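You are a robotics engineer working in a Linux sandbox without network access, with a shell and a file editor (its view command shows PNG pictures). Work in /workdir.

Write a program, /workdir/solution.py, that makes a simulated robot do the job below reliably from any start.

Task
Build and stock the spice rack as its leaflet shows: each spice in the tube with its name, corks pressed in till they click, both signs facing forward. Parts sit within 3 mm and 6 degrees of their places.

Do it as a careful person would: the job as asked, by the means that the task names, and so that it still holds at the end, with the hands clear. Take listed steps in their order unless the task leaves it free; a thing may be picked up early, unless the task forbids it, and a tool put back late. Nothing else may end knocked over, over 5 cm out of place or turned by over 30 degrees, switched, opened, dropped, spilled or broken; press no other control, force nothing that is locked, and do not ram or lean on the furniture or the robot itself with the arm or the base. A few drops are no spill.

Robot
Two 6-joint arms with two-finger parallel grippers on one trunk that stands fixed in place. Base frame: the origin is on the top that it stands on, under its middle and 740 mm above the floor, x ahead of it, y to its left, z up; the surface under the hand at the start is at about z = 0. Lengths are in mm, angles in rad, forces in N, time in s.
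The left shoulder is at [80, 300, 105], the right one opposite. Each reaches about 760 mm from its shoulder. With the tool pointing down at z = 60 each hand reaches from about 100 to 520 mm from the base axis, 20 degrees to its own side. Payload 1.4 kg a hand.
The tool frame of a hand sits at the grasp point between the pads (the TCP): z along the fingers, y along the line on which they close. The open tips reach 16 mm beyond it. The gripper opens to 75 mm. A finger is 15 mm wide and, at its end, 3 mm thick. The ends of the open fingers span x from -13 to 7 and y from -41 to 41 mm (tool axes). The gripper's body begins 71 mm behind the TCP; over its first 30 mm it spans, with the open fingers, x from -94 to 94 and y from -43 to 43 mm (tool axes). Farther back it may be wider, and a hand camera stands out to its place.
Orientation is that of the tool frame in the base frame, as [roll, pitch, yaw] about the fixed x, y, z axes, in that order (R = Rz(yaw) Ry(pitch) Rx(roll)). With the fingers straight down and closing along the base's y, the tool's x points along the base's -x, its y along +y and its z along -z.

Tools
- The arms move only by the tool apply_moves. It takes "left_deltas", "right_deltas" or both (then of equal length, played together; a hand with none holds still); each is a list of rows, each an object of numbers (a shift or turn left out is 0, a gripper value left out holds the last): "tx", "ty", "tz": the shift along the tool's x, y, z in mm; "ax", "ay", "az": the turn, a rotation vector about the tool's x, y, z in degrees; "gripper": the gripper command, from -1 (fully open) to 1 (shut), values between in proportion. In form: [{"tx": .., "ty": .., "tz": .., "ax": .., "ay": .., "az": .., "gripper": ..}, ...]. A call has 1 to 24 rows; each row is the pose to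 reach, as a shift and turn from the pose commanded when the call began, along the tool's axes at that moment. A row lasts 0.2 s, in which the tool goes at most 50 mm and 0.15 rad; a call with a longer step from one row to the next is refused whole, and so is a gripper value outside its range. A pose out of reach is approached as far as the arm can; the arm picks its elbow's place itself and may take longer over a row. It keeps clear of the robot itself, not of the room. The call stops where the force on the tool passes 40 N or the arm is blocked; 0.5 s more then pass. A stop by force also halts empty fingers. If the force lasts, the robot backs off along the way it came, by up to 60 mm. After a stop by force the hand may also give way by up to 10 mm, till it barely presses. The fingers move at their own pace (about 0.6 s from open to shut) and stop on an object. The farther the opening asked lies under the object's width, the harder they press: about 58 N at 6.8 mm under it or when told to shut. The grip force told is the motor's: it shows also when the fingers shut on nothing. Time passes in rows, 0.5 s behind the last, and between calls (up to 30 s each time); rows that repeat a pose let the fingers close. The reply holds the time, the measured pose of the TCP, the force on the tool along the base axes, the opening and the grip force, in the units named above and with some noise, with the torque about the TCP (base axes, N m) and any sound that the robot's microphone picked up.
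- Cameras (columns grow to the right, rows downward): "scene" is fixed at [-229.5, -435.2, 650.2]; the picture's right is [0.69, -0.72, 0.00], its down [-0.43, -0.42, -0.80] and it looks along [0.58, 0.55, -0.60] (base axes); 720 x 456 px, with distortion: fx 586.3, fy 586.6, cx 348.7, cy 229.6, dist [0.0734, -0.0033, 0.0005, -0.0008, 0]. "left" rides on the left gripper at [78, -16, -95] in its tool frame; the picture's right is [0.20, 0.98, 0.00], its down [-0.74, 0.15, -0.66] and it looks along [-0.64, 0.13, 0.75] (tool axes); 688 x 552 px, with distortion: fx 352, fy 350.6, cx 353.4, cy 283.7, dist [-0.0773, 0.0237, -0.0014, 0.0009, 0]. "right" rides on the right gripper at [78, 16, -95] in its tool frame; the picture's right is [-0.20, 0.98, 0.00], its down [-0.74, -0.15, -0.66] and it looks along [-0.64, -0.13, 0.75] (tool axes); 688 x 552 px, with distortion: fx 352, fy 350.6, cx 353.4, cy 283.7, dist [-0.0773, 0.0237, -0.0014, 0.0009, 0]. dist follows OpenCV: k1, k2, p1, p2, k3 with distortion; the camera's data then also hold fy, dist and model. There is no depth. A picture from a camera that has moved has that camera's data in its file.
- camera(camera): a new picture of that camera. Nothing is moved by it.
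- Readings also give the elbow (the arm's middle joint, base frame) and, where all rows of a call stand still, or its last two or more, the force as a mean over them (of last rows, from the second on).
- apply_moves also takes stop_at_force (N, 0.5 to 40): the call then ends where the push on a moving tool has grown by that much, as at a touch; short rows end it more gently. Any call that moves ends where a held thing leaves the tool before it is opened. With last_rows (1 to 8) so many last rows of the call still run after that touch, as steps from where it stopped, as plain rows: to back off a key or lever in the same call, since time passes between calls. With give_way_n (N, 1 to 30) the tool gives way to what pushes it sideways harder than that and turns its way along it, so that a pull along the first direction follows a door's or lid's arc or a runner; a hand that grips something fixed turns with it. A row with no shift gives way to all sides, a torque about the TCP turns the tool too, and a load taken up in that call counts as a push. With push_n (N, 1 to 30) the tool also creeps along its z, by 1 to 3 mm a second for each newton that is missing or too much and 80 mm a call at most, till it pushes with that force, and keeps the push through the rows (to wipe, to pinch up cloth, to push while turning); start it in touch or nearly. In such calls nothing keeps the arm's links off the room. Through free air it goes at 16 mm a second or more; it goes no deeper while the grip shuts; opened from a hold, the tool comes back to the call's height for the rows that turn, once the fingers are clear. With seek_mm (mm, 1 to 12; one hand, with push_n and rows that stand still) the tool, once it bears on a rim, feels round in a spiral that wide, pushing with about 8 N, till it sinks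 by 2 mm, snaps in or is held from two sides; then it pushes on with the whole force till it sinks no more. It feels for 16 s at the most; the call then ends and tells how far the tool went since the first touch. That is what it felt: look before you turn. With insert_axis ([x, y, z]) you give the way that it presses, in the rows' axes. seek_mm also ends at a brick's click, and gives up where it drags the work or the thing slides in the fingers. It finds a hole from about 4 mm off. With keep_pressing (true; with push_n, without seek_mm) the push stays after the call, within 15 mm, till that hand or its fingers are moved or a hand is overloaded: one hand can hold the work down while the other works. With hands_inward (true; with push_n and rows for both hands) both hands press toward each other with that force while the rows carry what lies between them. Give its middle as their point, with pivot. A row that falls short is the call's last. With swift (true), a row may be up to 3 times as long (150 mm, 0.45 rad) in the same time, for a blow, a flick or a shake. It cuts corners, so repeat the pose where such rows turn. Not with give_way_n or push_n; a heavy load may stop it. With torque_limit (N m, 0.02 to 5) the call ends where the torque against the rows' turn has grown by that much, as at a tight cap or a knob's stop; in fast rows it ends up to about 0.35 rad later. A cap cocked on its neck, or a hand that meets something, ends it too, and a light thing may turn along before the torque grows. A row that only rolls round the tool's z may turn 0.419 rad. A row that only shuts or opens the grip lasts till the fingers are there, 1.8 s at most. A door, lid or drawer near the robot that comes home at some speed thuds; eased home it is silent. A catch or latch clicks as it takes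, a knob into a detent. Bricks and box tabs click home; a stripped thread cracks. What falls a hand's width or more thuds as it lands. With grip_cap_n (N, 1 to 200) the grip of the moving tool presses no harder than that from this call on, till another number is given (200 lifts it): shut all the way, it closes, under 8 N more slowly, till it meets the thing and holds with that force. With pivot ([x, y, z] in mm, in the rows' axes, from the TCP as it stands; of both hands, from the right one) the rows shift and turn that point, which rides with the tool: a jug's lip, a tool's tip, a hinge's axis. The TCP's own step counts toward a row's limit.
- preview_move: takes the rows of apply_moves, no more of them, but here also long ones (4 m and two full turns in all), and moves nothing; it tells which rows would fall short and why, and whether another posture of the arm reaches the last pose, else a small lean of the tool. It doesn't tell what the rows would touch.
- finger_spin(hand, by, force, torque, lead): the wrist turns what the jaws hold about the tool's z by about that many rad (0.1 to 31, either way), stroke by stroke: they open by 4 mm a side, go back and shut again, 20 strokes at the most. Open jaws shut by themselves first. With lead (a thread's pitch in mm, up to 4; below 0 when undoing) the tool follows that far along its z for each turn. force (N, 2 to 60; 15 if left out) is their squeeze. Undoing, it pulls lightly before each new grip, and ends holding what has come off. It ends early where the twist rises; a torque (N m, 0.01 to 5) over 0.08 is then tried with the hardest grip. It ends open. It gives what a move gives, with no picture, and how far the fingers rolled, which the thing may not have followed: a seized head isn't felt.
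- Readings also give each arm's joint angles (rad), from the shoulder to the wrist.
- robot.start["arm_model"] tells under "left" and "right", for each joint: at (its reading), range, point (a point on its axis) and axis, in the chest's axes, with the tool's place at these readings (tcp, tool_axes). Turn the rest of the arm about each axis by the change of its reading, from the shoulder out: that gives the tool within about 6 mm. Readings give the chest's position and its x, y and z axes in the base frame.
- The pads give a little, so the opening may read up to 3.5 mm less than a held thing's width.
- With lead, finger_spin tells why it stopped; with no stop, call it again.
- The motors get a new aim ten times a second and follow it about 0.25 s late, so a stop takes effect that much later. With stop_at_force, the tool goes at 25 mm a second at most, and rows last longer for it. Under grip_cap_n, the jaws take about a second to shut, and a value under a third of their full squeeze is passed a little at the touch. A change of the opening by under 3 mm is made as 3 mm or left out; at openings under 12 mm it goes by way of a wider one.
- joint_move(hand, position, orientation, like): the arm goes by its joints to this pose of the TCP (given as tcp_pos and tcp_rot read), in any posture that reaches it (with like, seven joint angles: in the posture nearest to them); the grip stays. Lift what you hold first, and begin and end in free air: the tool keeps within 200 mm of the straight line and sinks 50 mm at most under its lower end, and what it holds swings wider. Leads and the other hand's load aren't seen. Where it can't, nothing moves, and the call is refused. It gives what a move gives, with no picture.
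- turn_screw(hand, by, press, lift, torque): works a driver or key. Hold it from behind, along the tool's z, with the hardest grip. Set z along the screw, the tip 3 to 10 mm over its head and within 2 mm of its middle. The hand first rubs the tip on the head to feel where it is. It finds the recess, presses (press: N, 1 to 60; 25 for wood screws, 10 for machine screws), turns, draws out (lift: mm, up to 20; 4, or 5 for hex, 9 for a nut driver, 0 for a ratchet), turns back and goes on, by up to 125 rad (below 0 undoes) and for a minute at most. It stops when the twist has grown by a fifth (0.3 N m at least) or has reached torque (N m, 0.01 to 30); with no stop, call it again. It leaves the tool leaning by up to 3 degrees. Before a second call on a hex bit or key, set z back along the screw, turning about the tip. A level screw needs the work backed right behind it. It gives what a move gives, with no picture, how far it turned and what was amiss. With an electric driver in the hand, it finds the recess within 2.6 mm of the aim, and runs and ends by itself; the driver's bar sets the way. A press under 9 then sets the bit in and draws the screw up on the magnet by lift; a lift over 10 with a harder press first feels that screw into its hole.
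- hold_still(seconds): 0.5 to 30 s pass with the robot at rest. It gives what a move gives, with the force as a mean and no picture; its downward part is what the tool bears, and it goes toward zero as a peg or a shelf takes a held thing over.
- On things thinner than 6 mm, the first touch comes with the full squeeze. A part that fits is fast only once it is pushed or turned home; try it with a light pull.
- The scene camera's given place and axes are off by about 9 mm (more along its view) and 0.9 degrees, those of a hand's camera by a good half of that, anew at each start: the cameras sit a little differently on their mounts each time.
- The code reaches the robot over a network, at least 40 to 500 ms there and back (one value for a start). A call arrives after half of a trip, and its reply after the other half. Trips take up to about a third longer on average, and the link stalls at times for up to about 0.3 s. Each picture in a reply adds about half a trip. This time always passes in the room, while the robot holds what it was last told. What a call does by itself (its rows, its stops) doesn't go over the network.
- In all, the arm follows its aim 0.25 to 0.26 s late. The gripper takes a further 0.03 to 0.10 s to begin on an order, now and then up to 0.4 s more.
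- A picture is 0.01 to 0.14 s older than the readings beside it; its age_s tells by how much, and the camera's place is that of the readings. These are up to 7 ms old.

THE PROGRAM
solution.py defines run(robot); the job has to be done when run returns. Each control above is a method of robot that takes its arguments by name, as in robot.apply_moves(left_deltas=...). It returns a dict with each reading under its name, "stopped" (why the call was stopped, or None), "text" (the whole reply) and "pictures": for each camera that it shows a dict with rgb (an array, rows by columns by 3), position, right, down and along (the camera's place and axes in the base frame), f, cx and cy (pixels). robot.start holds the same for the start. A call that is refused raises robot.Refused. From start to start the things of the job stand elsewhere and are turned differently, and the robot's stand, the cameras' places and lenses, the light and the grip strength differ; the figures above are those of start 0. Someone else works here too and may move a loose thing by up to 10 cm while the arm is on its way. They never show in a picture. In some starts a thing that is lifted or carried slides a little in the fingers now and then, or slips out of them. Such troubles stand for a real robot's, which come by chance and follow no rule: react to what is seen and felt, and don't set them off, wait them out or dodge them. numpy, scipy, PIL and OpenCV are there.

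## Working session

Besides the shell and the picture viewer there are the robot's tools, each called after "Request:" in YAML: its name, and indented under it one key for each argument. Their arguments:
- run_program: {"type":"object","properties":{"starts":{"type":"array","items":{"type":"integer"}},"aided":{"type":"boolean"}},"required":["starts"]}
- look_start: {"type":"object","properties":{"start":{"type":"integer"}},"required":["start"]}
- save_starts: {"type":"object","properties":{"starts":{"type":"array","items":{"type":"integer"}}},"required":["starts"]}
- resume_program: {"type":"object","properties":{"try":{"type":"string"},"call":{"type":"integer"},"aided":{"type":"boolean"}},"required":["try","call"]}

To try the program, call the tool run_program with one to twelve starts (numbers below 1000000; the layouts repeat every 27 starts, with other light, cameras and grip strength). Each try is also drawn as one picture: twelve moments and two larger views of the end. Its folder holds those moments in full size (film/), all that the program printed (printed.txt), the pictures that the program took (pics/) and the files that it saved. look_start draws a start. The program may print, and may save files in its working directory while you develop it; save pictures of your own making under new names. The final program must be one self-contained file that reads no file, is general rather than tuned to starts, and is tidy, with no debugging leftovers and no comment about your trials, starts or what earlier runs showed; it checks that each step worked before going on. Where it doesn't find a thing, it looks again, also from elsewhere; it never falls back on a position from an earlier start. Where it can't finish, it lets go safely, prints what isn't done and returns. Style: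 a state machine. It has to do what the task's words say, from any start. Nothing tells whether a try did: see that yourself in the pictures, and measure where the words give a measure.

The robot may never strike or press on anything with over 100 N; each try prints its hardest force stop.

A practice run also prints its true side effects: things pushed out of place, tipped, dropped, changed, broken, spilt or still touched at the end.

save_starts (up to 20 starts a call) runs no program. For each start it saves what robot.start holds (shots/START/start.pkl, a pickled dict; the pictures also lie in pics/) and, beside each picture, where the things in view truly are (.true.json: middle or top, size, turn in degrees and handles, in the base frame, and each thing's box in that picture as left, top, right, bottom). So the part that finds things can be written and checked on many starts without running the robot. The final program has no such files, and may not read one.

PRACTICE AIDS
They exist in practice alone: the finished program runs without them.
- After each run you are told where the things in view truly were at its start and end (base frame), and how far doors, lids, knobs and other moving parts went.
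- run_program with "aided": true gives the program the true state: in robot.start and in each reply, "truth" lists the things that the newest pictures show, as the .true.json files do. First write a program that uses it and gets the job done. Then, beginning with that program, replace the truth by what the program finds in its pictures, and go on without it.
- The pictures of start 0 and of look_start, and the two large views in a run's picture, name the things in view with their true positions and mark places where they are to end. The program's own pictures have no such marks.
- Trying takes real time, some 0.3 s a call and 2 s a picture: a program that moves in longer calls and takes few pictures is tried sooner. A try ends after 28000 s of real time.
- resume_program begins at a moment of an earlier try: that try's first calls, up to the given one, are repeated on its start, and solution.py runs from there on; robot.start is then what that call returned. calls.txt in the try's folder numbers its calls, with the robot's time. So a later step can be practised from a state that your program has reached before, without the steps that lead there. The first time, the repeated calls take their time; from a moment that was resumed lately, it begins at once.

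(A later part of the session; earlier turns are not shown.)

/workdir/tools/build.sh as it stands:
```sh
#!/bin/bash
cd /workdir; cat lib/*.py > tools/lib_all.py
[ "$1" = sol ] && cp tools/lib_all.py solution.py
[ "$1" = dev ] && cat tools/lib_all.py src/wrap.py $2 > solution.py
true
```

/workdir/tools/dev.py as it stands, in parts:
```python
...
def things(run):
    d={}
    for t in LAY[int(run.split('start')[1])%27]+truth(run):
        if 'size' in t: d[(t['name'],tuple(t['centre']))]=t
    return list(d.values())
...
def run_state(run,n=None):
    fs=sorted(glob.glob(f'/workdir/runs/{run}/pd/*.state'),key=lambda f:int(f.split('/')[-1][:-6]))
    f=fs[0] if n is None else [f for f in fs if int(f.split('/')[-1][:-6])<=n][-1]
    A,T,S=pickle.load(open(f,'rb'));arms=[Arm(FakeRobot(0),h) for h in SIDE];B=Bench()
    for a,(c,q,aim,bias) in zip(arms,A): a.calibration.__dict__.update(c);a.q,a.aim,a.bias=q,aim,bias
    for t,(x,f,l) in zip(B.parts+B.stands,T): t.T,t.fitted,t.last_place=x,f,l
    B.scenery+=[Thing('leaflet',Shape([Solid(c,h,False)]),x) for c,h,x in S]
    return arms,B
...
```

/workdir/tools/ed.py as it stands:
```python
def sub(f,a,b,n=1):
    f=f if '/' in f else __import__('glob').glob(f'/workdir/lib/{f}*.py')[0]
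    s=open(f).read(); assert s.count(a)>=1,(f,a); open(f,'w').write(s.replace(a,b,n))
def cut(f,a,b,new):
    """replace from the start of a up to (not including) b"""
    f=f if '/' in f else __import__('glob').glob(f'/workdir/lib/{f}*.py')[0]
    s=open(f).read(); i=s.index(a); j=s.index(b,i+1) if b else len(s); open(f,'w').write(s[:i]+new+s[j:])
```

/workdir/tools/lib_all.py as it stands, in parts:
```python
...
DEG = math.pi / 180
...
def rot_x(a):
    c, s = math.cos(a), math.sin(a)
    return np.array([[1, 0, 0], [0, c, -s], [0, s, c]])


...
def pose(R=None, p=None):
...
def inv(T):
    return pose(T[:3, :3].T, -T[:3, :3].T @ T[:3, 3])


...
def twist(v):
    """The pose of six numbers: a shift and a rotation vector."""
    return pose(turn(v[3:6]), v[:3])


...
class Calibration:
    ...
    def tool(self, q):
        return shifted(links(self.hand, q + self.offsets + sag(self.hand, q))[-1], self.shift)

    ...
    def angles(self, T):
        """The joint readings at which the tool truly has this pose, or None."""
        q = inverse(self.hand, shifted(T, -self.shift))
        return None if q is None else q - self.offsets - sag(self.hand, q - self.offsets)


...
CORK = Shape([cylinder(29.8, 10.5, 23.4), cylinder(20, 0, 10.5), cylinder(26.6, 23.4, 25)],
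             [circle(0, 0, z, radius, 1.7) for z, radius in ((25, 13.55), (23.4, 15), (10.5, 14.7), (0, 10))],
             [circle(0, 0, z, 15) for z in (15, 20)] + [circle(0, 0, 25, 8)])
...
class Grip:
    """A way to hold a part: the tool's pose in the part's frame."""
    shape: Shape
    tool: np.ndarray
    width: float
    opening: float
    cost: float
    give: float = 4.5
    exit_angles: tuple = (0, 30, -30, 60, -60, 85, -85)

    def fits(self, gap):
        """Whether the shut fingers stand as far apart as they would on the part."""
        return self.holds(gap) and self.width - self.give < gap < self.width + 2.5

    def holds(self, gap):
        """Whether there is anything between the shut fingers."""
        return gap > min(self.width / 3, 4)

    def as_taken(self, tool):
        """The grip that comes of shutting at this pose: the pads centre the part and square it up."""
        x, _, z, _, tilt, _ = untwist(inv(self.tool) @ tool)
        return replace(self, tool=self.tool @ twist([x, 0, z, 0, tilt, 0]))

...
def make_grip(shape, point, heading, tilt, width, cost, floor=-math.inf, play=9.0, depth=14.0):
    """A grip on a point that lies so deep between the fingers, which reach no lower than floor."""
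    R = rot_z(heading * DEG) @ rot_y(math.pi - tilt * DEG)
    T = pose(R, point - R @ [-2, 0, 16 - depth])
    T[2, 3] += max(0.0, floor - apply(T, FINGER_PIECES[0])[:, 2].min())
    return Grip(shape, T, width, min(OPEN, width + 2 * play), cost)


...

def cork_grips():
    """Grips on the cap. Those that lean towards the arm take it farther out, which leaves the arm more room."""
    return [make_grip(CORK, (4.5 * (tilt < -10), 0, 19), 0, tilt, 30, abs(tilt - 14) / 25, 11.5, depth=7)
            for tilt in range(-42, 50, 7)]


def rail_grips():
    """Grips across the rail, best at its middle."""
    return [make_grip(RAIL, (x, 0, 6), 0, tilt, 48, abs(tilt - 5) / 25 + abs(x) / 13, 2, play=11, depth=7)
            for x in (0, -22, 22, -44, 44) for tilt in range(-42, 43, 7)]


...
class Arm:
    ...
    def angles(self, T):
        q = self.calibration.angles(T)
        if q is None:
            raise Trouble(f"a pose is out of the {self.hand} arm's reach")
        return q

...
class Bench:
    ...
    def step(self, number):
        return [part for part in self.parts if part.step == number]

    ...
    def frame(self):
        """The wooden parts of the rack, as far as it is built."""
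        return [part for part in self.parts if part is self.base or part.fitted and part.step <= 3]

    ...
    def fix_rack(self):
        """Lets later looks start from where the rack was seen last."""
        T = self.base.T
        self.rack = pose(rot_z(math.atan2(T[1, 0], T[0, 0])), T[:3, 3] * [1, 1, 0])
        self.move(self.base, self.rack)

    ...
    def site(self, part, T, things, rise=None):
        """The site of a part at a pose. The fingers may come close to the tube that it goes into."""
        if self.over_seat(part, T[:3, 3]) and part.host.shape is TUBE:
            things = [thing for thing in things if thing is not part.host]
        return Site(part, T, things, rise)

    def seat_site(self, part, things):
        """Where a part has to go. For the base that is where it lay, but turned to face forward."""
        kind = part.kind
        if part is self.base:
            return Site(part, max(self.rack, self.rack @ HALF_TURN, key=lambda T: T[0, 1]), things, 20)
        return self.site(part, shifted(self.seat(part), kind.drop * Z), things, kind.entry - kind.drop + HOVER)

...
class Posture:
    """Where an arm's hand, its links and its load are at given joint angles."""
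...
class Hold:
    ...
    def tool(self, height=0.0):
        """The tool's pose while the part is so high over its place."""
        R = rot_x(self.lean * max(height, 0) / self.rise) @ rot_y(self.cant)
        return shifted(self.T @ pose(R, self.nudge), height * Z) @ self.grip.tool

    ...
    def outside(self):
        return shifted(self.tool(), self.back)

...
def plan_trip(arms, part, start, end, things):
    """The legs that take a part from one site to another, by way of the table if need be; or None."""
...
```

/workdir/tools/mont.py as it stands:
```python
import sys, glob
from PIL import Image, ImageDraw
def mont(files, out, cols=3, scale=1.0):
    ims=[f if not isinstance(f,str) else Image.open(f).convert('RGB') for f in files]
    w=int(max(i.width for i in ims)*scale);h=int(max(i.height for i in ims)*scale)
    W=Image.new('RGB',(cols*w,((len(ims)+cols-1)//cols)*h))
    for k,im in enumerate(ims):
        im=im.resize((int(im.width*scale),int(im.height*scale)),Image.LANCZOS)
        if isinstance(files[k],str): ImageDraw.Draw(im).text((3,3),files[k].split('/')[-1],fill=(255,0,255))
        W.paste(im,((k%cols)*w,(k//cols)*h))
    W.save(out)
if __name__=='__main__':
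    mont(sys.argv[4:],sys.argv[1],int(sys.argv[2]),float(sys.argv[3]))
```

```bash
cd /workdir && cat > /tmp/e1.py <<'EOF'
from ed import *
cut('60','def cork_grips():','def rail_grips','''def cork_grips():
    """Grips on the cap. To get at a cork by the arm's own foot, some take it farther out, leaning back or sideways too."""
    grips = {tilt: make_grip(CORK, (4.5 * (tilt < -10), 0, 19), 0, tilt, 30, abs(tilt - 14) / 25, 11.5, depth=7)
             for tilt in range(-42, 50, 7)}
    skews = [pose(rot_x(angle * DEG), 19 * (Z - rot_x(angle * DEG) @ Z)) for angle in (-11, 11)]
    return [*grips.values(), *(replace(grips[tilt], tool=skew @ grips[tilt].tool, cost=3.5, skew=skew)
                               for tilt in (-21, -35) for skew in skews)]


''')
sub('60','''    exit_angles: tuple = (0, 30, -30, 60, -60, 85, -85)
''','''    exit_angles: tuple = (0, 30, -30, 60, -60, 85, -85)
    skew: np.ndarray = None
''')
sub('60','''        return replace(self, tool=self.tool @ twist([x, 0, z, 0, tilt, 0]))''','''        square = self.tool if self.skew is None else inv(self.skew) @ self.tool
        return replace(self, tool=square @ twist([x, 0, z, 0, tilt, 0]), skew=None)''')
sub('60','''"""A way to hold a part: the tool's pose in the part's frame."""''','''"""A way to hold a part: the tool's pose in the part's frame. With a skew, the pads aren't square to the part yet."""''')
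EOF
tools/py /tmp/e1.py; cat > /tmp/a.py <<'EOF'
from dev import *
arms,B=run_state('026_start97',425);B.fix_rack();arm=arms[0]
part=B.step(6)[0];th=B.things(part);t=time.time()
for k in range(4):
  legs=plan_trip(arms,part,B.site(part,part.T,th),B.seat_site(part,th),th)
  h=legs[0].pick;qs=[arm.angles(T) for T in (h.tool(),h.tool(h.rise),h.outside())]
  print(len(legs),h.cost,legs[0].place.cost,h.grip.skew is not None,np.degrees(qs[0]),[round(Posture(arm,q,48).berth) for q in qs],time.time()-t);arm.barred.append(qs[0])
EOF
tools/py /tmp/a.py; tools/build.sh dev
```

```text
1 5.830110976676593 0.6197485649671872 True [ 13.69  -4.88 141.23  66.06  -4.2   33.38] [11, 10, 23] 7.127565145492554
1 7.470770048501111 0.6197485649671872 True [  4.82  -7.   143.08  66.09  -6.66  39.01] [5, 3, 16] 18.277101278305054
1 7.534452904334563 0.7573011169545881 True [-12.35   4.38 142.15  67.45 -13.78  35.62] [6, 3, 20] 29.17430090904236
1 12.06247278304473 1.1415562587379655 False [-20.69   8.9  142.75  66.46 -19.61  21.27] [5, 3, 10] 48.85112190246582
```

Request:
run_program:
  starts: [124,117,112,94,95,98,100,102,103,105,106,84]
  aided: true

```text
start 124: the program ran to its end; ended at 1645 s after 535 calls; force stops 0; side effects: none; picture: runs/028_start124/film.png
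truly, at the start (base frame, mm): rack base middle [358.0, 416.0, 11.0], turned -93.0 degrees; top rail middle [130.0, 438.0, 6.0], turned 170.0 degrees; rack upright middle [327.0, 243.0, 42.0], turned -90.0 degrees; rack upright middle [327.0, 187.0, 42.0], turned -90.0 degrees; long cinnamon bark middle [377.0, 599.0, 45.0], turned -90.0 degrees; blue-labelled tube middle [120.0, 609.0, 53.0], turned 42.0 degrees; vanilla pod bundle middle [287.0, 599.0, 47.0], turned -90.0 degrees; green-labelled tube middle [125.0, 673.0, 53.0], turned -178.0 degrees; lemongrass stalk middle [197.0, 599.0, 47.0], turned -90.0 degrees; header sign middle [401.0, 215.0, 90.0], turned -90.0 degrees; price sign middle [260.0, 215.0, 23.0], turned -90.0 degrees; cork stopper middle [174.0, 213.0, 13.0], turned 47.0 degrees; cork stopper middle [116.0, 100.0, 13.0], turned 14.0 degrees; cork stopper middle [132.0, 349.0, 13.0], turned 50.0 degrees; ring burr middle [397.0, -295.0, 10.0], turned -55.0 degrees; steel crank middle [317.0, -331.0, 9.0], turned -90.0 degrees
truly, at the end (base frame, mm): rack base middle [358.0, 415.0, 11.0], turned -93.0 degrees; top rail middle [358.0, 415.0, 76.0], turned -93.0 degrees; rack upright middle [363.0, 505.0, 46.0], turned -93.0 degrees; red-labelled tube middle [361.0, 467.0, 63.0], turned -103.0 degrees; long cinnamon bark middle [361.0, 467.0, 54.0], turned -109.0 degrees; blue-labelled tube middle [358.0, 415.0, 63.0], turned -7.0 degrees; vanilla pod bundle middle [358.0, 414.0, 56.0], turned -137.0 degrees; green-labelled tube middle [356.0, 363.0, 63.0], turned 118.0 degrees; lemongrass stalk middle [354.0, 362.0, 56.0], turned -137.0 degrees; header sign middle [392.0, 413.0, 95.0], turned -94.0 degrees; price sign middle [323.0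, 416.0, 28.0], turned -93.0 degrees; cork stopper middle [358.0, 415.0, 117.0], turned -120.0 degrees; cork stopper middle [361.0, 467.0, 117.0], turned -29.0 degrees; filling stand middle [287.0, 630.0, 9.0], turned -90.0 degrees; steel crank middle [317.0, -331.0, 9.0], turned -90.0 degrees; ring burr middle [397.0, -295.0, 10.0], turned -55.0 degrees
left upright: in place
right upright: in place
top rail: in place
red tube: in place
blue tube: in place
green tube: in place
cinnamon: in place
vanilla: in place
lemongrass: in place
GRASP: the left arm didn't get through: it fell short
RECOVER: the left arm didn't get through: it fell short
cork of the red tube: in place
cork of the blue tube: in place
cork of the green tube: in place
price sign: in place
header sign: in place
The spice rack is built and stocked.

start 117: the program ran to its end; ended at 2000 s after 648 calls; force stops 0; side effects: none; picture: runs/028_start117/film.png
truly, at the start (base frame, mm): rack base middle [369.0, 267.0, 11.0], turned -110.0 degrees; top rail middle [172.0, 273.0, 6.0], turned 76.0 degrees; rack upright middle [377.0, 93.0, 42.0], turned -90.0 degrees; rack upright middle [377.0, 37.0, 42.0], turned -90.0 degrees; red-labelled tube middle [141.0, 440.0, 53.0], turned 54.0 degrees; long cinnamon bark middle [427.0, 449.0, 45.0], turned -90.0 degrees; blue-labelled tube middle [150.0, 555.0, 53.0], turned 76.0 degrees; vanilla pod bundle middle [337.0, 449.0, 47.0], turned -90.0 degrees; green-labelled tube middle [519.0, 503.0, 53.0], turned 178.0 degrees; lemongrass stalk middle [247.0, 449.0, 47.0], turned -90.0 degrees; header sign middle [451.0, 65.0, 90.0], turned -90.0 degrees; price sign middle [310.0, 65.0, 23.0], turned -90.0 degrees; cork stopper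 middle [160.0, -84.0, 13.0], turned -132.0 degrees; cork stopper middle [181.0, 51.0, 13.0], turned -75.0 degrees; cork stopper middle [249.0, -9.0, 13.0], turned 178.0 degrees; walnut mill box middle [402.0, -310.0, 67.0], turned -90.0 degrees
truly, at the end (base frame, mm): rack base middle [369.0, 267.0, 11.0], turned -110.0 degrees; top rail middle [368.0, 267.0, 76.0], turned 70.0 degrees; rack upright middle [337.0, 183.0, 46.0], turned -110.0 degrees; rack upright middle [399.0, 352.0, 46.0], turned -110.0 degrees; red-labelled tube middle [386.0, 315.0, 63.0], turned -56.0 degrees; long cinnamon bark middle [385.0, 315.0, 54.0], turned -111.0 degrees; blue-labelled tube middle [368.0, 267.0, 63.0], turned -5.0 degrees; vanilla pod bundle middle [366.0, 268.0, 56.0], turned -125.0 degrees; green-labelled tube middle [351.0, 218.0, 63.0], turned 128.0 degrees; lemongrass stalk middle [347.0, 219.0, 56.0], turned -155.0 degrees; header sign middle [400.0, 255.0, 95.0], turned -110.0 degrees; price sign middle [335.0, 278.0, 28.0], turned -110.0 degrees; cork stopper middle [386.0, 315.0, 117.0], turned 44.0 degrees; cork stopper middle [351.0, 218.0, 117.0], turned -80.0 degrees; cork stopper middle [368.0, 267.0, 117.0], turned -67.0 degrees; filling stand middle [337.0, 480.0, 9.0], turned -90.0 degrees
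left upright: in place
right upright: in place
GRASP: the left arm didn't get through: it fell short
top rail: in place
red tube: in place
blue tube: in place
green tube: in place
cinnamon: in place
vanilla: in place
lemongrass: in place
cork of the red tube: in place
cork of the blue tube: in place
cork of the green tube: in place
price sign: in place
header sign: in place
The spice rack is built and stocked.

start 112: the program ran to its end; ended at 2277 s after 667 calls; force stops 0; side effects: none; picture: runs/028_start112/film.png
truly, at the start (base frame, mm): rack base middle [417.0, 84.0, 11.0], turned -84.0 degrees; top rail middle [190.0, 159.0, 6.0], turned 0.0 degrees; rack upright middle [377.0, -107.0, 42.0], turned -90.0 degrees; rack upright middle [377.0, -163.0, 42.0], turned -90.0 degrees; red-labelled tube middle [164.0, 298.0, 53.0], turned 64.0 degrees; long cinnamon bark middle [428.0, 266.0, 45.0], turned -95.0 degrees; blue-labelled tube middle [433.0, 325.0, 58.0], turned -95.0 degrees; vanilla pod bundle middle [338.0, 273.0, 47.0], turned -95.0 degrees; green-labelled tube middle [239.0, 15.0, 53.0], turned 129.0 degrees; lemongrass stalk middle [248.0, 281.0, 47.0], turned -95.0 degrees; header sign middle [451.0, -135.0, 90.0], turned -90.0 degrees; price sign middle [310.0, -135.0, 23.0], turned -90.0 degrees; cork stopper middle [121.0, -72.0, 13.0], turned 176.0 degrees; cork stopper middle [139.0, 0.0, 13.0], turned 156.0 degrees; cork stopper middle [313.0, 28.0, 13.0], turned -71.0 degrees; iron bridge middle [410.0, -315.0, 27.0], turned -90.0 degrees
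truly, at the end (base frame, mm): rack base middle [417.0, 84.0, 11.0], turned -85.0 degrees; top rail middle [416.0, 83.0, 76.0], turned -84.0 degrees; rack upright middle [408.0, 173.0, 46.0], turned -85.0 degrees; rack upright middle [425.0, -6.0, 46.0], turned -85.0 degrees; red-labelled tube middle [411.0, 135.0, 63.0], turned -9.0 degrees; long cinnamon bark middle [411.0, 136.0, 54.0], turned -114.0 degrees; blue-labelled tube middle [416.0, 84.0, 63.0], turned -128.0 degrees; vanilla pod bundle middle [417.0, 84.0, 56.0], turned -113.0 degrees; green-labelled tube middle [421.0, 32.0, 63.0], turned 149.0 degrees; lemongrass stalk middle [418.0, 30.0, 56.0], turned 177.0 degrees; header sign middle [451.0, 86.0, 95.0], turned -85.0 degrees; price sign middle [382.0, 79.0, 28.0], turned -84.0 degrees; cork stopper middle [421.0, 32.0, 117.0], turned -133.0 degrees; cork stopper middle [411.0, 135.0, 117.0], turned -154.0 degrees; cork stopper middle [416.0, 84.0, 117.0], turned -65.0 degrees; napkin middle [128.0, 517.0, 17.0], its own corners [[145.0, 559.0, 1.0], [205.0, 531.0, 13.0], [173.0, 482.0, 10.0], [17.0, 543.0, 1.0]], 30% lying open
left upright: in place
right upright: in place
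top rail: in place
red tube: in place
blue tube: in place
green tube: in place
cinnamon: in place
vanilla: in place
lemongrass: in place
cork of the red tube: in place
cork of the blue tube: in place
cork of the green tube: in place
price sign: in place
CHECK: the header sign isn't in its place
header sign: in place
The spice rack is built and stocked.

start 94: the program ran to its end; ended at 2227 s after 669 calls; force stops 0; side effects: none; picture: runs/028_start94/film.png
truly, at the start (base frame, mm): rack base middle [353.0, 95.0, 11.0], turned -93.0 degrees; top rail middle [254.0, 84.0, 6.0], turned -93.0 degrees; rack upright middle [338.0, -113.0, 42.0], turned -86.0 degrees; rack upright middle [342.0, -169.0, 42.0], turned -86.0 degrees; red-labelled tube middle [144.0, 130.0, 53.0], turned 102.0 degrees; long cinnamon bark middle [430.0, 265.0, 45.0], turned -92.0 degrees; blue-labelled tube middle [439.0, 84.0, 53.0], turned -100.0 degrees; vanilla pod bundle middle [340.0, 268.0, 47.0], turned -92.0 degrees; green-labelled tube middle [149.0, 216.0, 53.0], turned -38.0 degrees; lemongrass stalk middle [250.0, 272.0, 47.0], turned -92.0 degrees; header sign middle [413.0, -136.0, 90.0], turned -86.0 degrees; price sign middle [273.0, -146.0, 23.0], turned -86.0 degrees; cork stopper middle [149.0, -151.0, 13.0], turned 142.0 degrees; cork stopper middle [168.0, -53.0, 13.0], turned 17.0 degrees; cork stopper middle [175.0, 39.0, 13.0], turned 43.0 degrees; iron bridge middle [410.0, -315.0, 27.0], turned -90.0 degrees
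truly, at the end (base frame, mm): rack base middle [352.0, 95.0, 11.0], turned -93.0 degrees; top rail middle [351.0, 95.0, 76.0], turned -93.0 degrees; rack upright middle [356.0, 185.0, 46.0], turned -93.0 degrees; rack upright middle [348.0, 5.0, 46.0], turned -93.0 degrees; red-labelled tube middle [354.0, 147.0, 63.0], turned 99.0 degrees; long cinnamon bark middle [355.0, 148.0, 54.0], turned -122.0 degrees; blue-labelled tube middle [352.0, 95.0, 63.0], turned -117.0 degrees; vanilla pod bundle middle [351.0, 96.0, 56.0], turned -111.0 degrees; green-labelled tube middle [349.0, 43.0, 63.0], turned -89.0 degrees; lemongrass stalk middle [347.0, 46.0, 56.0], turned -165.0 degrees; header sign middle [386.0, 93.0, 95.0], turned -92.0 degrees; price sign middle [317.0, 96.0, 28.0], turned -92.0 degrees; cork stopper middle [352.0, 95.0, 117.0], turned -141.0 degrees; cork stopper middle [354.0, 147.0, 117.0], turned 31.0 degrees; cork stopper middle [349.0, 43.0, 117.0], turned 57.0 degrees; napkin middle [128.0, 517.0, 17.0], its own corners [[145.0, 559.0, 1.0], [205.0, 531.0, 13.0], [173.0, 482.0, 10.0], [17.0, 543.0, 1.0]], 30% lying open
left upright: in place
right upright: in place
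top rail: in place
red tube: in place
blue tube: in place
green tube: in place
cinnamon: in place
vanilla: in place
lemongrass: in place
cork of the red tube: in place
cork of the blue tube: in place
cork of the green tube: in place
price sign: in place
header sign: in place
The spice rack is built and stocked.

start 95: the program ran to its end; ended at 1882 s after 542 calls; force stops 0; side effects: none; picture: runs/028_start95/film.png
truly, at the start (base frame, mm): rack base middle [388.0, 279.0, 11.0], turned -91.0 degrees; top rail middle [260.0, 263.0, 6.0], turned -70.0 degrees; rack upright middle [377.0, 93.0, 42.0], turned -90.0 degrees; rack upright middle [377.0, 37.0, 42.0], turned -90.0 degrees; red-labelled tube middle [100.0, 451.0, 53.0], turned -113.0 degrees; long cinnamon bark middle [416.0, 439.0, 45.0], turned -92.0 degrees; blue-labelled tube middle [456.0, 561.0, 53.0], turned -114.0 degrees; vanilla pod bundle middle [326.0, 442.0, 47.0], turned -92.0 degrees; green-labelled tube middle [337.0, 564.0, 53.0], turned -92.0 degrees; lemongrass stalk middle [236.0, 444.0, 47.0], turned -92.0 degrees; header sign middle [451.0, 65.0, 90.0], turned -90.0 degrees; price sign middle [310.0, 65.0, 23.0], turned -90.0 degrees; cork stopper middle [139.0, 146.0, 13.0], turned 176.0 degrees; cork stopper middle [211.0, -60.0, 13.0], turned 136.0 degrees; cork stopper middle [109.0, 34.0, 13.0], turned 32.0 degrees; walnut mill box middle [402.0, -310.0, 67.0], turned -90.0 degrees
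truly, at the end (base frame, mm): rack base middle [387.0, 278.0, 11.0], turned -91.0 degrees; top rail middle [387.0, 278.0, 76.0], turned -91.0 degrees; rack upright middle [385.0, 188.0, 46.0], turned -91.0 degrees; rack upright middle [389.0, 368.0, 46.0], turned -91.0 degrees; red-labelled tube middle [388.0, 330.0, 63.0], turned 128.0 degrees; long cinnamon bark middle [388.0, 329.0, 54.0], turned -105.0 degrees; blue-labelled tube middle [388.0, 278.0, 63.0], turned -145.0 degrees; vanilla pod bundle middle [384.0, 278.0, 56.0], turned -121.0 degrees; green-labelled tube middle [387.0, 226.0, 63.0], turned -152.0 degrees; lemongrass stalk middle [384.0, 226.0, 56.0], turned -150.0 degrees; header sign middle [419.0, 279.0, 95.0], turned -91.0 degrees; price sign middle [353.0, 279.0, 28.0], turned -91.0 degrees; cork stopper middle [388.0, 278.0, 117.0], turned 130.0 degrees; cork stopper middle [388.0, 330.0, 117.0], turned -104.0 degrees; cork stopper middle [387.0, 226.0, 117.0], turned 136.0 degrees; filling stand middle [327.0, 473.0, 9.0], turned -92.0 degrees
left upright: in place
right upright: in place
top rail: in place
red tube: in place
blue tube: in place
green tube: in place
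cinnamon: in place
vanilla: in place
lemongrass: in place
cork of the red tube: in place
cork of the blue tube: in place
cork of the green tube: in place
price sign: in place
header sign: in place
The spice rack is built and stocked.

start 98: the program ran to its end; ended at 3150 s after 946 calls; force stops 0; side effects: none; picture: runs/028_start98/film.png
truly, at the start (base frame, mm): rack base middle [394.0, 94.0, 11.0], turned -96.0 degrees; top rail middle [255.0, 84.0, 6.0], turned -100.0 degrees; rack upright middle [342.0, -90.0, 42.0], turned -95.0 degrees; rack upright middle [337.0, -146.0, 42.0], turned -95.0 degrees; red-labelled tube middle [166.0, 315.0, 53.0], turned -120.0 degrees; long cinnamon bark middle [427.0, 249.0, 45.0], turned -90.0 degrees; blue-labelled tube middle [538.0, 359.0, 53.0], turned 173.0 degrees; vanilla pod bundle middle [337.0, 249.0, 47.0], turned -90.0 degrees; green-labelled tube middle [174.0, 166.0, 53.0], turned -158.0 degrees; lemongrass stalk middle [247.0, 249.0, 47.0], turned -90.0 degrees; header sign middle [413.0, -125.0, 90.0], turned -95.0 degrees; price sign middle [273.0, -112.0, 23.0], turned -95.0 degrees; cork stopper middle [80.0, -100.0, 13.0], turned -97.0 degrees; cork stopper middle [139.0, -36.0, 13.0], turned 50.0 degrees; cork stopper middle [161.0, -187.0, 13.0], turned 157.0 degrees; iron bridge middle [410.0, -315.0, 27.0], turned -90.0 degrees
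truly, at the end (base frame, mm): rack base middle [394.0, 93.0, 11.0], turned -96.0 degrees; top rail middle [394.0, 93.0, 76.0], turned -96.0 degrees; rack upright middle [403.0, 183.0, 46.0], turned -96.0 degrees; rack upright middle [384.0, 4.0, 46.0], turned -96.0 degrees; red-labelled tube middle [400.0, 146.0, 63.0], turned 161.0 degrees; long cinnamon bark middle [401.0, 144.0, 54.0], turned -110.0 degrees; blue-labelled tube middle [394.0, 93.0, 63.0], turned 134.0 degrees; vanilla pod bundle middle [395.0, 92.0, 56.0], turned -113.0 degrees; green-labelled tube middle [389.0, 42.0, 63.0], turned 167.0 degrees; lemongrass stalk middle [388.0, 40.0, 56.0], turned -140.0 degrees; header sign middle [427.0, 89.0, 95.0], turned -96.0 degrees; price sign middle [359.0, 96.0, 28.0], turned -96.0 degrees; cork stopper middle [394.0, 93.0, 117.0], turned 152.0 degrees; cork stopper middle [400.0, 146.0, 117.0], turned 72.0 degrees; cork stopper middle [389.0, 42.0, 117.0], turned 149.0 degrees; napkin middle [128.0, 517.0, 17.0], its own corners [[145.0, 559.0, 1.0], [205.0, 531.0, 13.0], [173.0, 482.0, 10.0], [17.0, 543.0, 1.0]], 30% lying open
blue tube: found
left upright: in place
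right upright: in place
top rail: in place
green tube: in place
red tube: found
blue tube: not found
blue tube: not found
blue tube: not found
blue tube: found
red tube: in place
blue tube: not found
blue tube: not found
blue tube: found
REACH: the blue tube has been moved
blue tube: in place
cinnamon: in place
vanilla: in place
lemongrass: in place
cork of the red tube: in place
cork of the blue tube: in place
cork of the green tube: in place
price sign: in place
CHECK: the header sign isn't in its place
CHECK: the header sign isn't in its place
header sign: in place
The spice rack is built and stocked.

start 100: the program ran to its end; ended at 1888 s after 593 calls; force stops 0; side effects: none; picture: runs/028_start100/film.png
truly, at the start (base frame, mm): rack base middle [387.0, 83.0, 11.0], turned 82.0 degrees; top rail middle [256.0, 76.0, 6.0], turned -87.0 degrees; rack upright middle [326.0, -95.0, 42.0], turned -96.0 degrees; rack upright middle [320.0, -151.0, 42.0], turned -96.0 degrees; red-labelled tube middle [351.0, 353.0, 53.0], turned -7.0 degrees; long cinnamon bark middle [427.0, 249.0, 45.0], turned -90.0 degrees; blue-labelled tube middle [118.0, 130.0, 53.0], turned 66.0 degrees; vanilla pod bundle middle [337.0, 249.0, 47.0], turned -90.0 degrees; green-labelled tube middle [179.0, 68.0, 53.0], turned 142.0 degrees; lemongrass stalk middle [247.0, 249.0, 47.0], turned -90.0 degrees; header sign middle [396.0, -131.0, 90.0], turned -96.0 degrees; price sign middle [256.0, -116.0, 23.0], turned -96.0 degrees; cork stopper middle [119.0, 56.0, 13.0], turned -20.0 degrees; cork stopper middle [152.0, -69.0, 13.0], turned -133.0 degrees; cork stopper middle [20.0, -95.0, 13.0], turned -89.0 degrees; iron bridge middle [410.0, -315.0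, 27.0], turned -90.0 degrees
truly, at the end (base frame, mm): rack base middle [387.0, 81.0, 11.0], turned -97.0 degrees; top rail middle [387.0, 80.0, 76.0], turned 82.0 degrees; rack upright middle [398.0, 170.0, 46.0], turned -98.0 degrees; rack upright middle [375.0, -9.0, 46.0], turned -98.0 degrees; red-labelled tube middle [393.0, 132.0, 63.0], turned -44.0 degrees; long cinnamon bark middle [392.0, 128.0, 54.0], turned -103.0 degrees; blue-labelled tube middle [386.0, 80.0, 63.0], turned 75.0 degrees; vanilla pod bundle middle [387.0, 80.0, 56.0], turned -108.0 degrees; green-labelled tube middle [379.0, 29.0, 63.0], turned 164.0 degrees; lemongrass stalk middle [377.0, 33.0, 56.0], turned -136.0 degrees; header sign middle [421.0, 75.0, 95.0], turned -98.0 degrees; price sign middle [352.0, 84.0, 28.0], turned -97.0 degrees; cork stopper middle [379.0, 29.0, 117.0], turned 48.0 degrees; cork stopper middle [393.0, 132.0, 117.0], turned -81.0 degrees; cork stopper middle [386.0, 80.0, 117.0], turned 174.0 degrees; napkin middle [128.0, 517.0, 17.0], its own corners [[145.0, 559.0, 1.0], [205.0, 531.0, 13.0], [173.0, 482.0, 10.0], [17.0, 543.0, 1.0]], 30% lying open
rack base: found
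left upright: in place
right upright: in place
top rail: in place
red tube: in place
blue tube: in place
green tube: in place
cinnamon: in place
vanilla: in place
lemongrass: in place
cork of the red tube: in place
cork of the blue tube: in place
cork of the green tube: in place
price sign: in place
header sign: in place
The spice rack is built and stocked.

start 102: the program ran to its end; ended at 1788 s after 565 calls; force stops 0; side effects: none; picture: runs/028_start102/film.png
truly, at the start (base frame, mm): rack base middle [370.0, 64.0, 11.0], turned -101.0 degrees; top rail middle [223.0, 21.0, 6.0], turned -89.0 degrees; rack upright middle [372.0, -114.0, 42.0], turned -92.0 degrees; rack upright middle [370.0, -170.0, 42.0], turned -92.0 degrees; red-labelled tube middle [61.0, 124.0, 53.0], turned 67.0 degrees; long cinnamon bark middle [434.0, 229.0, 45.0], turned -93.0 degrees; blue-labelled tube middle [370.0, 359.0, 53.0], turned 134.0 degrees; vanilla pod bundle middle [344.0, 233.0, 47.0], turned -93.0 degrees; green-labelled tube middle [119.0, 154.0, 53.0], turned -24.0 degrees; lemongrass stalk middle [254.0, 238.0, 47.0], turned -93.0 degrees; header sign middle [445.0, -144.0, 90.0], turned -92.0 degrees; price sign middle [304.0, -139.0, 23.0], turned -92.0 degrees; cork stopper middle [125.0, -153.0, 13.0], turned -126.0 degrees; cork stopper middle [116.0, 0.0, 13.0], turned -74.0 degrees; iron bridge middle [410.0, -315.0, 27.0], turned -90.0 degrees; burr spindle middle [465.0, -350.0, 64.0], turned -90.0 degrees
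truly, at the end (base frame, mm): rack base middle [370.0, 64.0, 11.0], turned -101.0 degrees; top rail middle [369.0, 64.0, 76.0], turned -101.0 degrees; rack upright middle [387.0, 152.0, 46.0], turned -101.0 degrees; rack upright middle [352.0, -24.0, 46.0], turned -101.0 degrees; red-labelled tube middle [379.0, 115.0, 63.0], turned 101.0 degrees; long cinnamon bark middle [379.0, 116.0, 54.0], turned -101.0 degrees; blue-labelled tube middle [369.0, 64.0, 63.0], turned 78.0 degrees; vanilla pod bundle middle [369.0, 65.0, 56.0], turned -115.0 degrees; green-labelled tube middle [360.0, 14.0, 63.0], turned -34.0 degrees; lemongrass stalk middle [358.0, 15.0, 56.0], turned -145.0 degrees; header sign middle [402.0, 56.0, 95.0], turned -101.0 degrees; price sign middle [335.0, 71.0, 28.0], turned -102.0 degrees; cork stopper middle [379.0, 115.0, 117.0], turned -61.0 degrees; cork stopper middle [369.0, 64.0, 117.0], turned 171.0 degrees; cork stopper middle [360.0, 14.0, 117.0], turned 15.0 degrees; napkin middle [128.0, 517.0, 17.0], its own corners [[145.0, 559.0, 1.0], [205.0, 531.0, 13.0], [173.0, 482.0, 10.0], [17.0, 543.0, 1.0]], 30% lying open
cork of the green tube: found
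left upright: in place
right upright: in place
top rail: in place
red tube: in place
blue tube: in place
green tube: in place
cinnamon: in place
vanilla: in place
lemongrass: in place
cork of the red tube: in place
cork of the blue tube: in place
cork of the green tube: in place
price sign: in place
header sign: in place
The spice rack is built and stocked.

start 103: the program ran to its end; ended at 1735 s after 554 calls; force stops 0; side effects: none; picture: runs/028_start103/film.png
truly, at the start (base frame, mm): rack base middle [400.0, 137.0, 11.0], turned -86.0 degrees; top rail middle [289.0, 112.0, 6.0], turned -91.0 degrees; rack upright middle [357.0, -76.0, 42.0], turned -92.0 degrees; rack upright middle [355.0, -132.0, 42.0], turned -92.0 degrees; red-labelled tube middle [204.0, 414.0, 53.0], turned 149.0 degrees; long cinnamon bark middle [435.0, 290.0, 45.0], turned -89.0 degrees; blue-labelled tube middle [363.0, 410.0, 53.0], turned -93.0 degrees; vanilla pod bundle middle [345.0, 289.0, 47.0], turned -89.0 degrees; green-labelled tube middle [150.0, 213.0, 53.0], turned -156.0 degrees; lemongrass stalk middle [255.0, 288.0, 47.0], turned -89.0 degrees; header sign middle [430.0, -107.0, 90.0], turned -92.0 degrees; price sign middle [289.0, -102.0, 23.0], turned -92.0 degrees; cork stopper middle [218.0, 148.0, 13.0], turned 60.0 degrees; cork stopper middle [137.0, -198.0, 13.0], turned -159.0 degrees; cork stopper middle [203.0, -146.0, 13.0], turned -134.0 degrees; iron bridge middle [410.0, -265.0, 27.0], turned -90.0 degrees
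truly, at the end (base frame, mm): rack base middle [400.0, 136.0, 11.0], turned -86.0 degrees; top rail middle [400.0, 136.0, 76.0], turned -86.0 degrees; rack upright middle [394.0, 226.0, 46.0], turned -86.0 degrees; rack upright middle [406.0, 46.0, 46.0], turned -86.0 degrees; red-labelled tube middle [396.0, 188.0, 63.0], turned 51.0 degrees; long cinnamon bark middle [397.0, 188.0, 54.0], turned -99.0 degrees; blue-labelled tube middle [399.0, 136.0, 63.0], turned -136.0 degrees; vanilla pod bundle middle [404.0, 138.0, 56.0], turned -107.0 degrees; green-labelled tube middle [403.0, 84.0, 63.0], turned 161.0 degrees; lemongrass stalk middle [401.0, 85.0, 56.0], turned -146.0 degrees; header sign middle [434.0, 138.0, 95.0], turned -86.0 degrees; price sign middle [366.0, 134.0, 28.0], turned -86.0 degrees; cork stopper middle [399.0, 136.0, 117.0], turned 35.0 degrees; cork stopper middle [396.0, 188.0, 117.0], turned -64.0 degrees; cork stopper middle [403.0, 84.0, 117.0], turned -68.0 degrees; napkin middle [128.0, 567.0, 17.0], its own corners [[145.0, 609.0, 1.0], [205.0, 581.0, 13.0], [173.0, 532.0, 10.0], [17.0, 593.0, 1.0]], 30% lying open
left upright: in place
right upright: in place
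top rail: in place
red tube: in place
blue tube: in place
green tube: in place
cinnamon: in place
vanilla: in place
lemongrass: in place
cork of the red tube: in place
cork of the blue tube: in place
cork of the green tube: in place
price sign: in place
header sign: in place
The spice rack is built and stocked.

start 105: the program ran to its end; ended at 1738 s after 555 calls; force stops 0; side effects: none; picture: runs/028_start105/film.png
truly, at the start (base frame, mm): rack base middle [383.0, 80.0, 11.0], turned -77.0 degrees; top rail middle [245.0, 67.0, 6.0], turned -85.0 degrees; rack upright middle [377.0, -107.0, 42.0], turned -90.0 degrees; rack upright middle [377.0, -163.0, 42.0], turned -90.0 degrees; red-labelled tube middle [112.0, 176.0, 53.0], turned -81.0 degrees; long cinnamon bark middle [434.0, 238.0, 45.0], turned -90.0 degrees; blue-labelled tube middle [254.0, 356.0, 53.0], turned 113.0 degrees; vanilla pod bundle middle [344.0, 238.0, 47.0], turned -90.0 degrees; green-labelled tube middle [240.0, -80.0, 53.0], turned -156.0 degrees; lemongrass stalk middle [254.0, 237.0, 47.0], turned -90.0 degrees; header sign middle [451.0, -135.0, 90.0], turned -90.0 degrees; price sign middle [310.0, -135.0, 23.0], turned -90.0 degrees; cork stopper middle [158.0, 61.0, 13.0], turned 128.0 degrees; cork stopper middle [171.0, -135.0, 13.0], turned 18.0 degrees; cork stopper middle [239.0, -142.0, 13.0], turned -157.0 degrees; iron bridge middle [410.0, -315.0, 27.0], turned -90.0 degrees
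truly, at the end (base frame, mm): rack base middle [383.0, 80.0, 11.0], turned -77.0 degrees; top rail middle [382.0, 81.0, 76.0], turned -77.0 degrees; rack upright middle [362.0, 168.0, 46.0], turned -77.0 degrees; rack upright middle [403.0, -7.0, 46.0], turned -77.0 degrees; red-labelled tube middle [370.0, 132.0, 63.0], turned -83.0 degrees; long cinnamon bark middle [371.0, 133.0, 54.0], turned -107.0 degrees; blue-labelled tube middle [382.0, 81.0, 63.0], turned 38.0 degrees; vanilla pod bundle middle [384.0, 80.0, 56.0], turned -106.0 degrees; green-labelled tube middle [394.0, 30.0, 63.0], turned -129.0 degrees; lemongrass stalk middle [394.0, 30.0, 56.0], turned -138.0 degrees; header sign middle [415.0, 89.0, 95.0], turned -77.0 degrees; price sign middle [349.0, 72.0, 28.0], turned -76.0 degrees; cork stopper middle [394.0, 30.0, 117.0], turned 156.0 degrees; cork stopper middle [370.0, 132.0, 117.0], turned 47.0 degrees; cork stopper middle [382.0, 81.0, 117.0], turned -129.0 degrees; napkin middle [128.0, 517.0, 17.0], its own corners [[145.0, 559.0, 1.0], [205.0, 531.0, 13.0], [173.0, 482.0, 10.0], [17.0, 543.0, 1.0]], 30% lying open
left upright: in place
right upright: in place
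top rail: in place
red tube: in place
blue tube: in place
green tube: in place
cinnamon: in place
vanilla: in place
lemongrass: in place
cork of the red tube: in place
cork of the blue tube: in place
cork of the green tube: in place
price sign: in place
header sign: in place
The spice rack is built and stocked.

start 106: the program ran to its end; ended at 1699 s after 526 calls; force stops 0; side effects: none; picture: runs/028_start106/film.png
truly, at the start (base frame, mm): rack base middle [403.0, 73.0, 11.0], turned -95.0 degrees; top rail middle [248.0, 73.0, 6.0], turned -98.0 degrees; rack upright middle [377.0, -107.0, 42.0], turned -90.0 degrees; rack upright middle [377.0, -163.0, 42.0], turned -90.0 degrees; red-labelled tube middle [101.0, 158.0, 53.0], turned 67.0 degrees; long cinnamon bark middle [433.0, 230.0, 45.0], turned -93.0 degrees; blue-labelled tube middle [297.0, 356.0, 53.0], turned -14.0 degrees; vanilla pod bundle middle [343.0, 235.0, 47.0], turned -93.0 degrees; green-labelled tube middle [124.0, 66.0, 53.0], turned -155.0 degrees; lemongrass stalk middle [253.0, 240.0, 47.0], turned -93.0 degrees; header sign middle [451.0, -135.0, 90.0], turned -90.0 degrees; price sign middle [310.0, -135.0, 23.0], turned -90.0 degrees; cork stopper middle [101.0, 9.0, 13.0], turned 46.0 degrees; cork stopper middle [245.0, -100.0, 13.0], turned 1.0 degrees; cork stopper middle [256.0, -154.0, 13.0], turned -169.0 degrees; iron bridge middle [410.0, -315.0, 27.0], turned -90.0 degrees
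truly, at the end (base frame, mm): rack base middle [402.0, 73.0, 11.0], turned -95.0 degrees; top rail middle [402.0, 74.0, 76.0], turned -95.0 degrees; rack upright middle [410.0, 163.0, 46.0], turned -95.0 degrees; rack upright middle [394.0, -16.0, 46.0], turned -95.0 degrees; red-labelled tube middle [408.0, 126.0, 63.0], turned 77.0 degrees; long cinnamon bark middle [408.0, 125.0, 54.0], turned -106.0 degrees; blue-labelled tube middle [402.0, 74.0, 63.0], turned -65.0 degrees; vanilla pod bundle middle [402.0, 74.0, 56.0], turned -111.0 degrees; green-labelled tube middle [397.0, 22.0, 63.0], turned -118.0 degrees; lemongrass stalk middle [397.0, 23.0, 56.0], turned -157.0 degrees; header sign middle [435.0, 71.0, 95.0], turned -95.0 degrees; price sign middle [367.0, 76.0, 28.0], turned -95.0 degrees; cork stopper middle [408.0, 126.0, 117.0], turned -65.0 degrees; cork stopper middle [397.0, 22.0, 117.0], turned 11.0 degrees; cork stopper middle [402.0, 74.0, 117.0], turned 155.0 degrees; napkin middle [128.0, 517.0, 17.0], its own corners [[145.0, 559.0, 1.0], [205.0, 531.0, 13.0], [173.0, 482.0, 10.0], [17.0, 543.0, 1.0]], 30% lying open
left upright: in place
right upright: in place
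top rail: in place
red tube: in place
blue tube: in place
green tube: in place
cinnamon: in place
vanilla: in place
lemongrass: in place
cork of the red tube: in place
cork of the blue tube: in place
cork of the green tube: in place
price sign: in place
header sign: in place
The spice rack is built and stocked.

start 84: the program ran to its end; ended at 2134 s after 652 calls; force stops 0; side effects: none; picture: runs/028_start84/film.png
truly, at the start (base frame, mm): rack base middle [383.0, 358.0, 11.0], turned -99.0 degrees; top rail middle [227.0, 361.0, 6.0], turned -90.0 degrees; rack upright middle [377.0, 193.0, 42.0], turned -90.0 degrees; rack upright middle [377.0, 137.0, 42.0], turned -90.0 degrees; red-labelled tube middle [307.0, 669.0, 53.0], turned -18.0 degrees; long cinnamon bark middle [427.0, 549.0, 45.0], turned -90.0 degrees; blue-labelled tube middle [122.0, 507.0, 53.0], turned -133.0 degrees; vanilla pod bundle middle [337.0, 549.0, 47.0], turned -90.0 degrees; green-labelled tube middle [178.0, 535.0, 53.0], turned -1.0 degrees; lemongrass stalk middle [247.0, 549.0, 47.0], turned -90.0 degrees; header sign middle [451.0, 165.0, 90.0], turned -90.0 degrees; price sign middle [310.0, 165.0, 23.0], turned -90.0 degrees; cork stopper middle [236.0, 202.0, 13.0], turned 108.0 degrees; cork stopper middle [218.0, 83.0, 13.0], turned -20.0 degrees; cork stopper middle [521.0, 125.0, 13.0], turned 24.0 degrees; steel crank middle [367.0, -381.0, 9.0], turned -90.0 degrees
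truly, at the end (base frame, mm): rack base middle [383.0, 358.0, 11.0], turned -99.0 degrees; top rail middle [383.0, 358.0, 76.0], turned -99.0 degrees; rack upright middle [369.0, 269.0, 46.0], turned -99.0 degrees; rack upright middle [396.0, 447.0, 46.0], turned -99.0 degrees; red-labelled tube middle [390.0, 410.0, 63.0], turned -57.0 degrees; long cinnamon bark middle [392.0, 410.0, 54.0], turned -99.0 degrees; blue-labelled tube middle [383.0, 358.0, 63.0], turned -170.0 degrees; vanilla pod bundle middle [381.0, 357.0, 56.0], turned -127.0 degrees; green-labelled tube middle [375.0, 307.0, 63.0], turned -56.0 degrees; lemongrass stalk middle [374.0, 308.0, 56.0], turned -144.0 degrees; header sign middle [416.0, 354.0, 95.0], turned -99.0 degrees; price sign middle [348.0, 363.0, 28.0], turned -98.0 degrees; cork stopper middle [390.0, 410.0, 117.0], turned -123.0 degrees; cork stopper middle [383.0, 358.0, 117.0], turned 62.0 degrees; cork stopper middle [375.0, 307.0, 117.0], turned 165.0 degrees; steel crank middle [367.0, -381.0, 9.0], turned -90.0 degrees
cork of the green tube: not found
cork of the green tube: not found
cork of the green tube: not found
cork of the green tube: found
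left upright: in place
right upright: in place
top rail: in place
red tube: in place
blue tube: in place
green tube: in place
cinnamon: in place
vanilla: in place
lemongrass: in place
REACH: the cork of the red tube isn't where it was
cork of the red tube: found
cork of the blue tube: in place
cork of the green tube: in place
cork of the red tube: in place
price sign: in place
header sign: in place
The spice rack is built and stocked.
```

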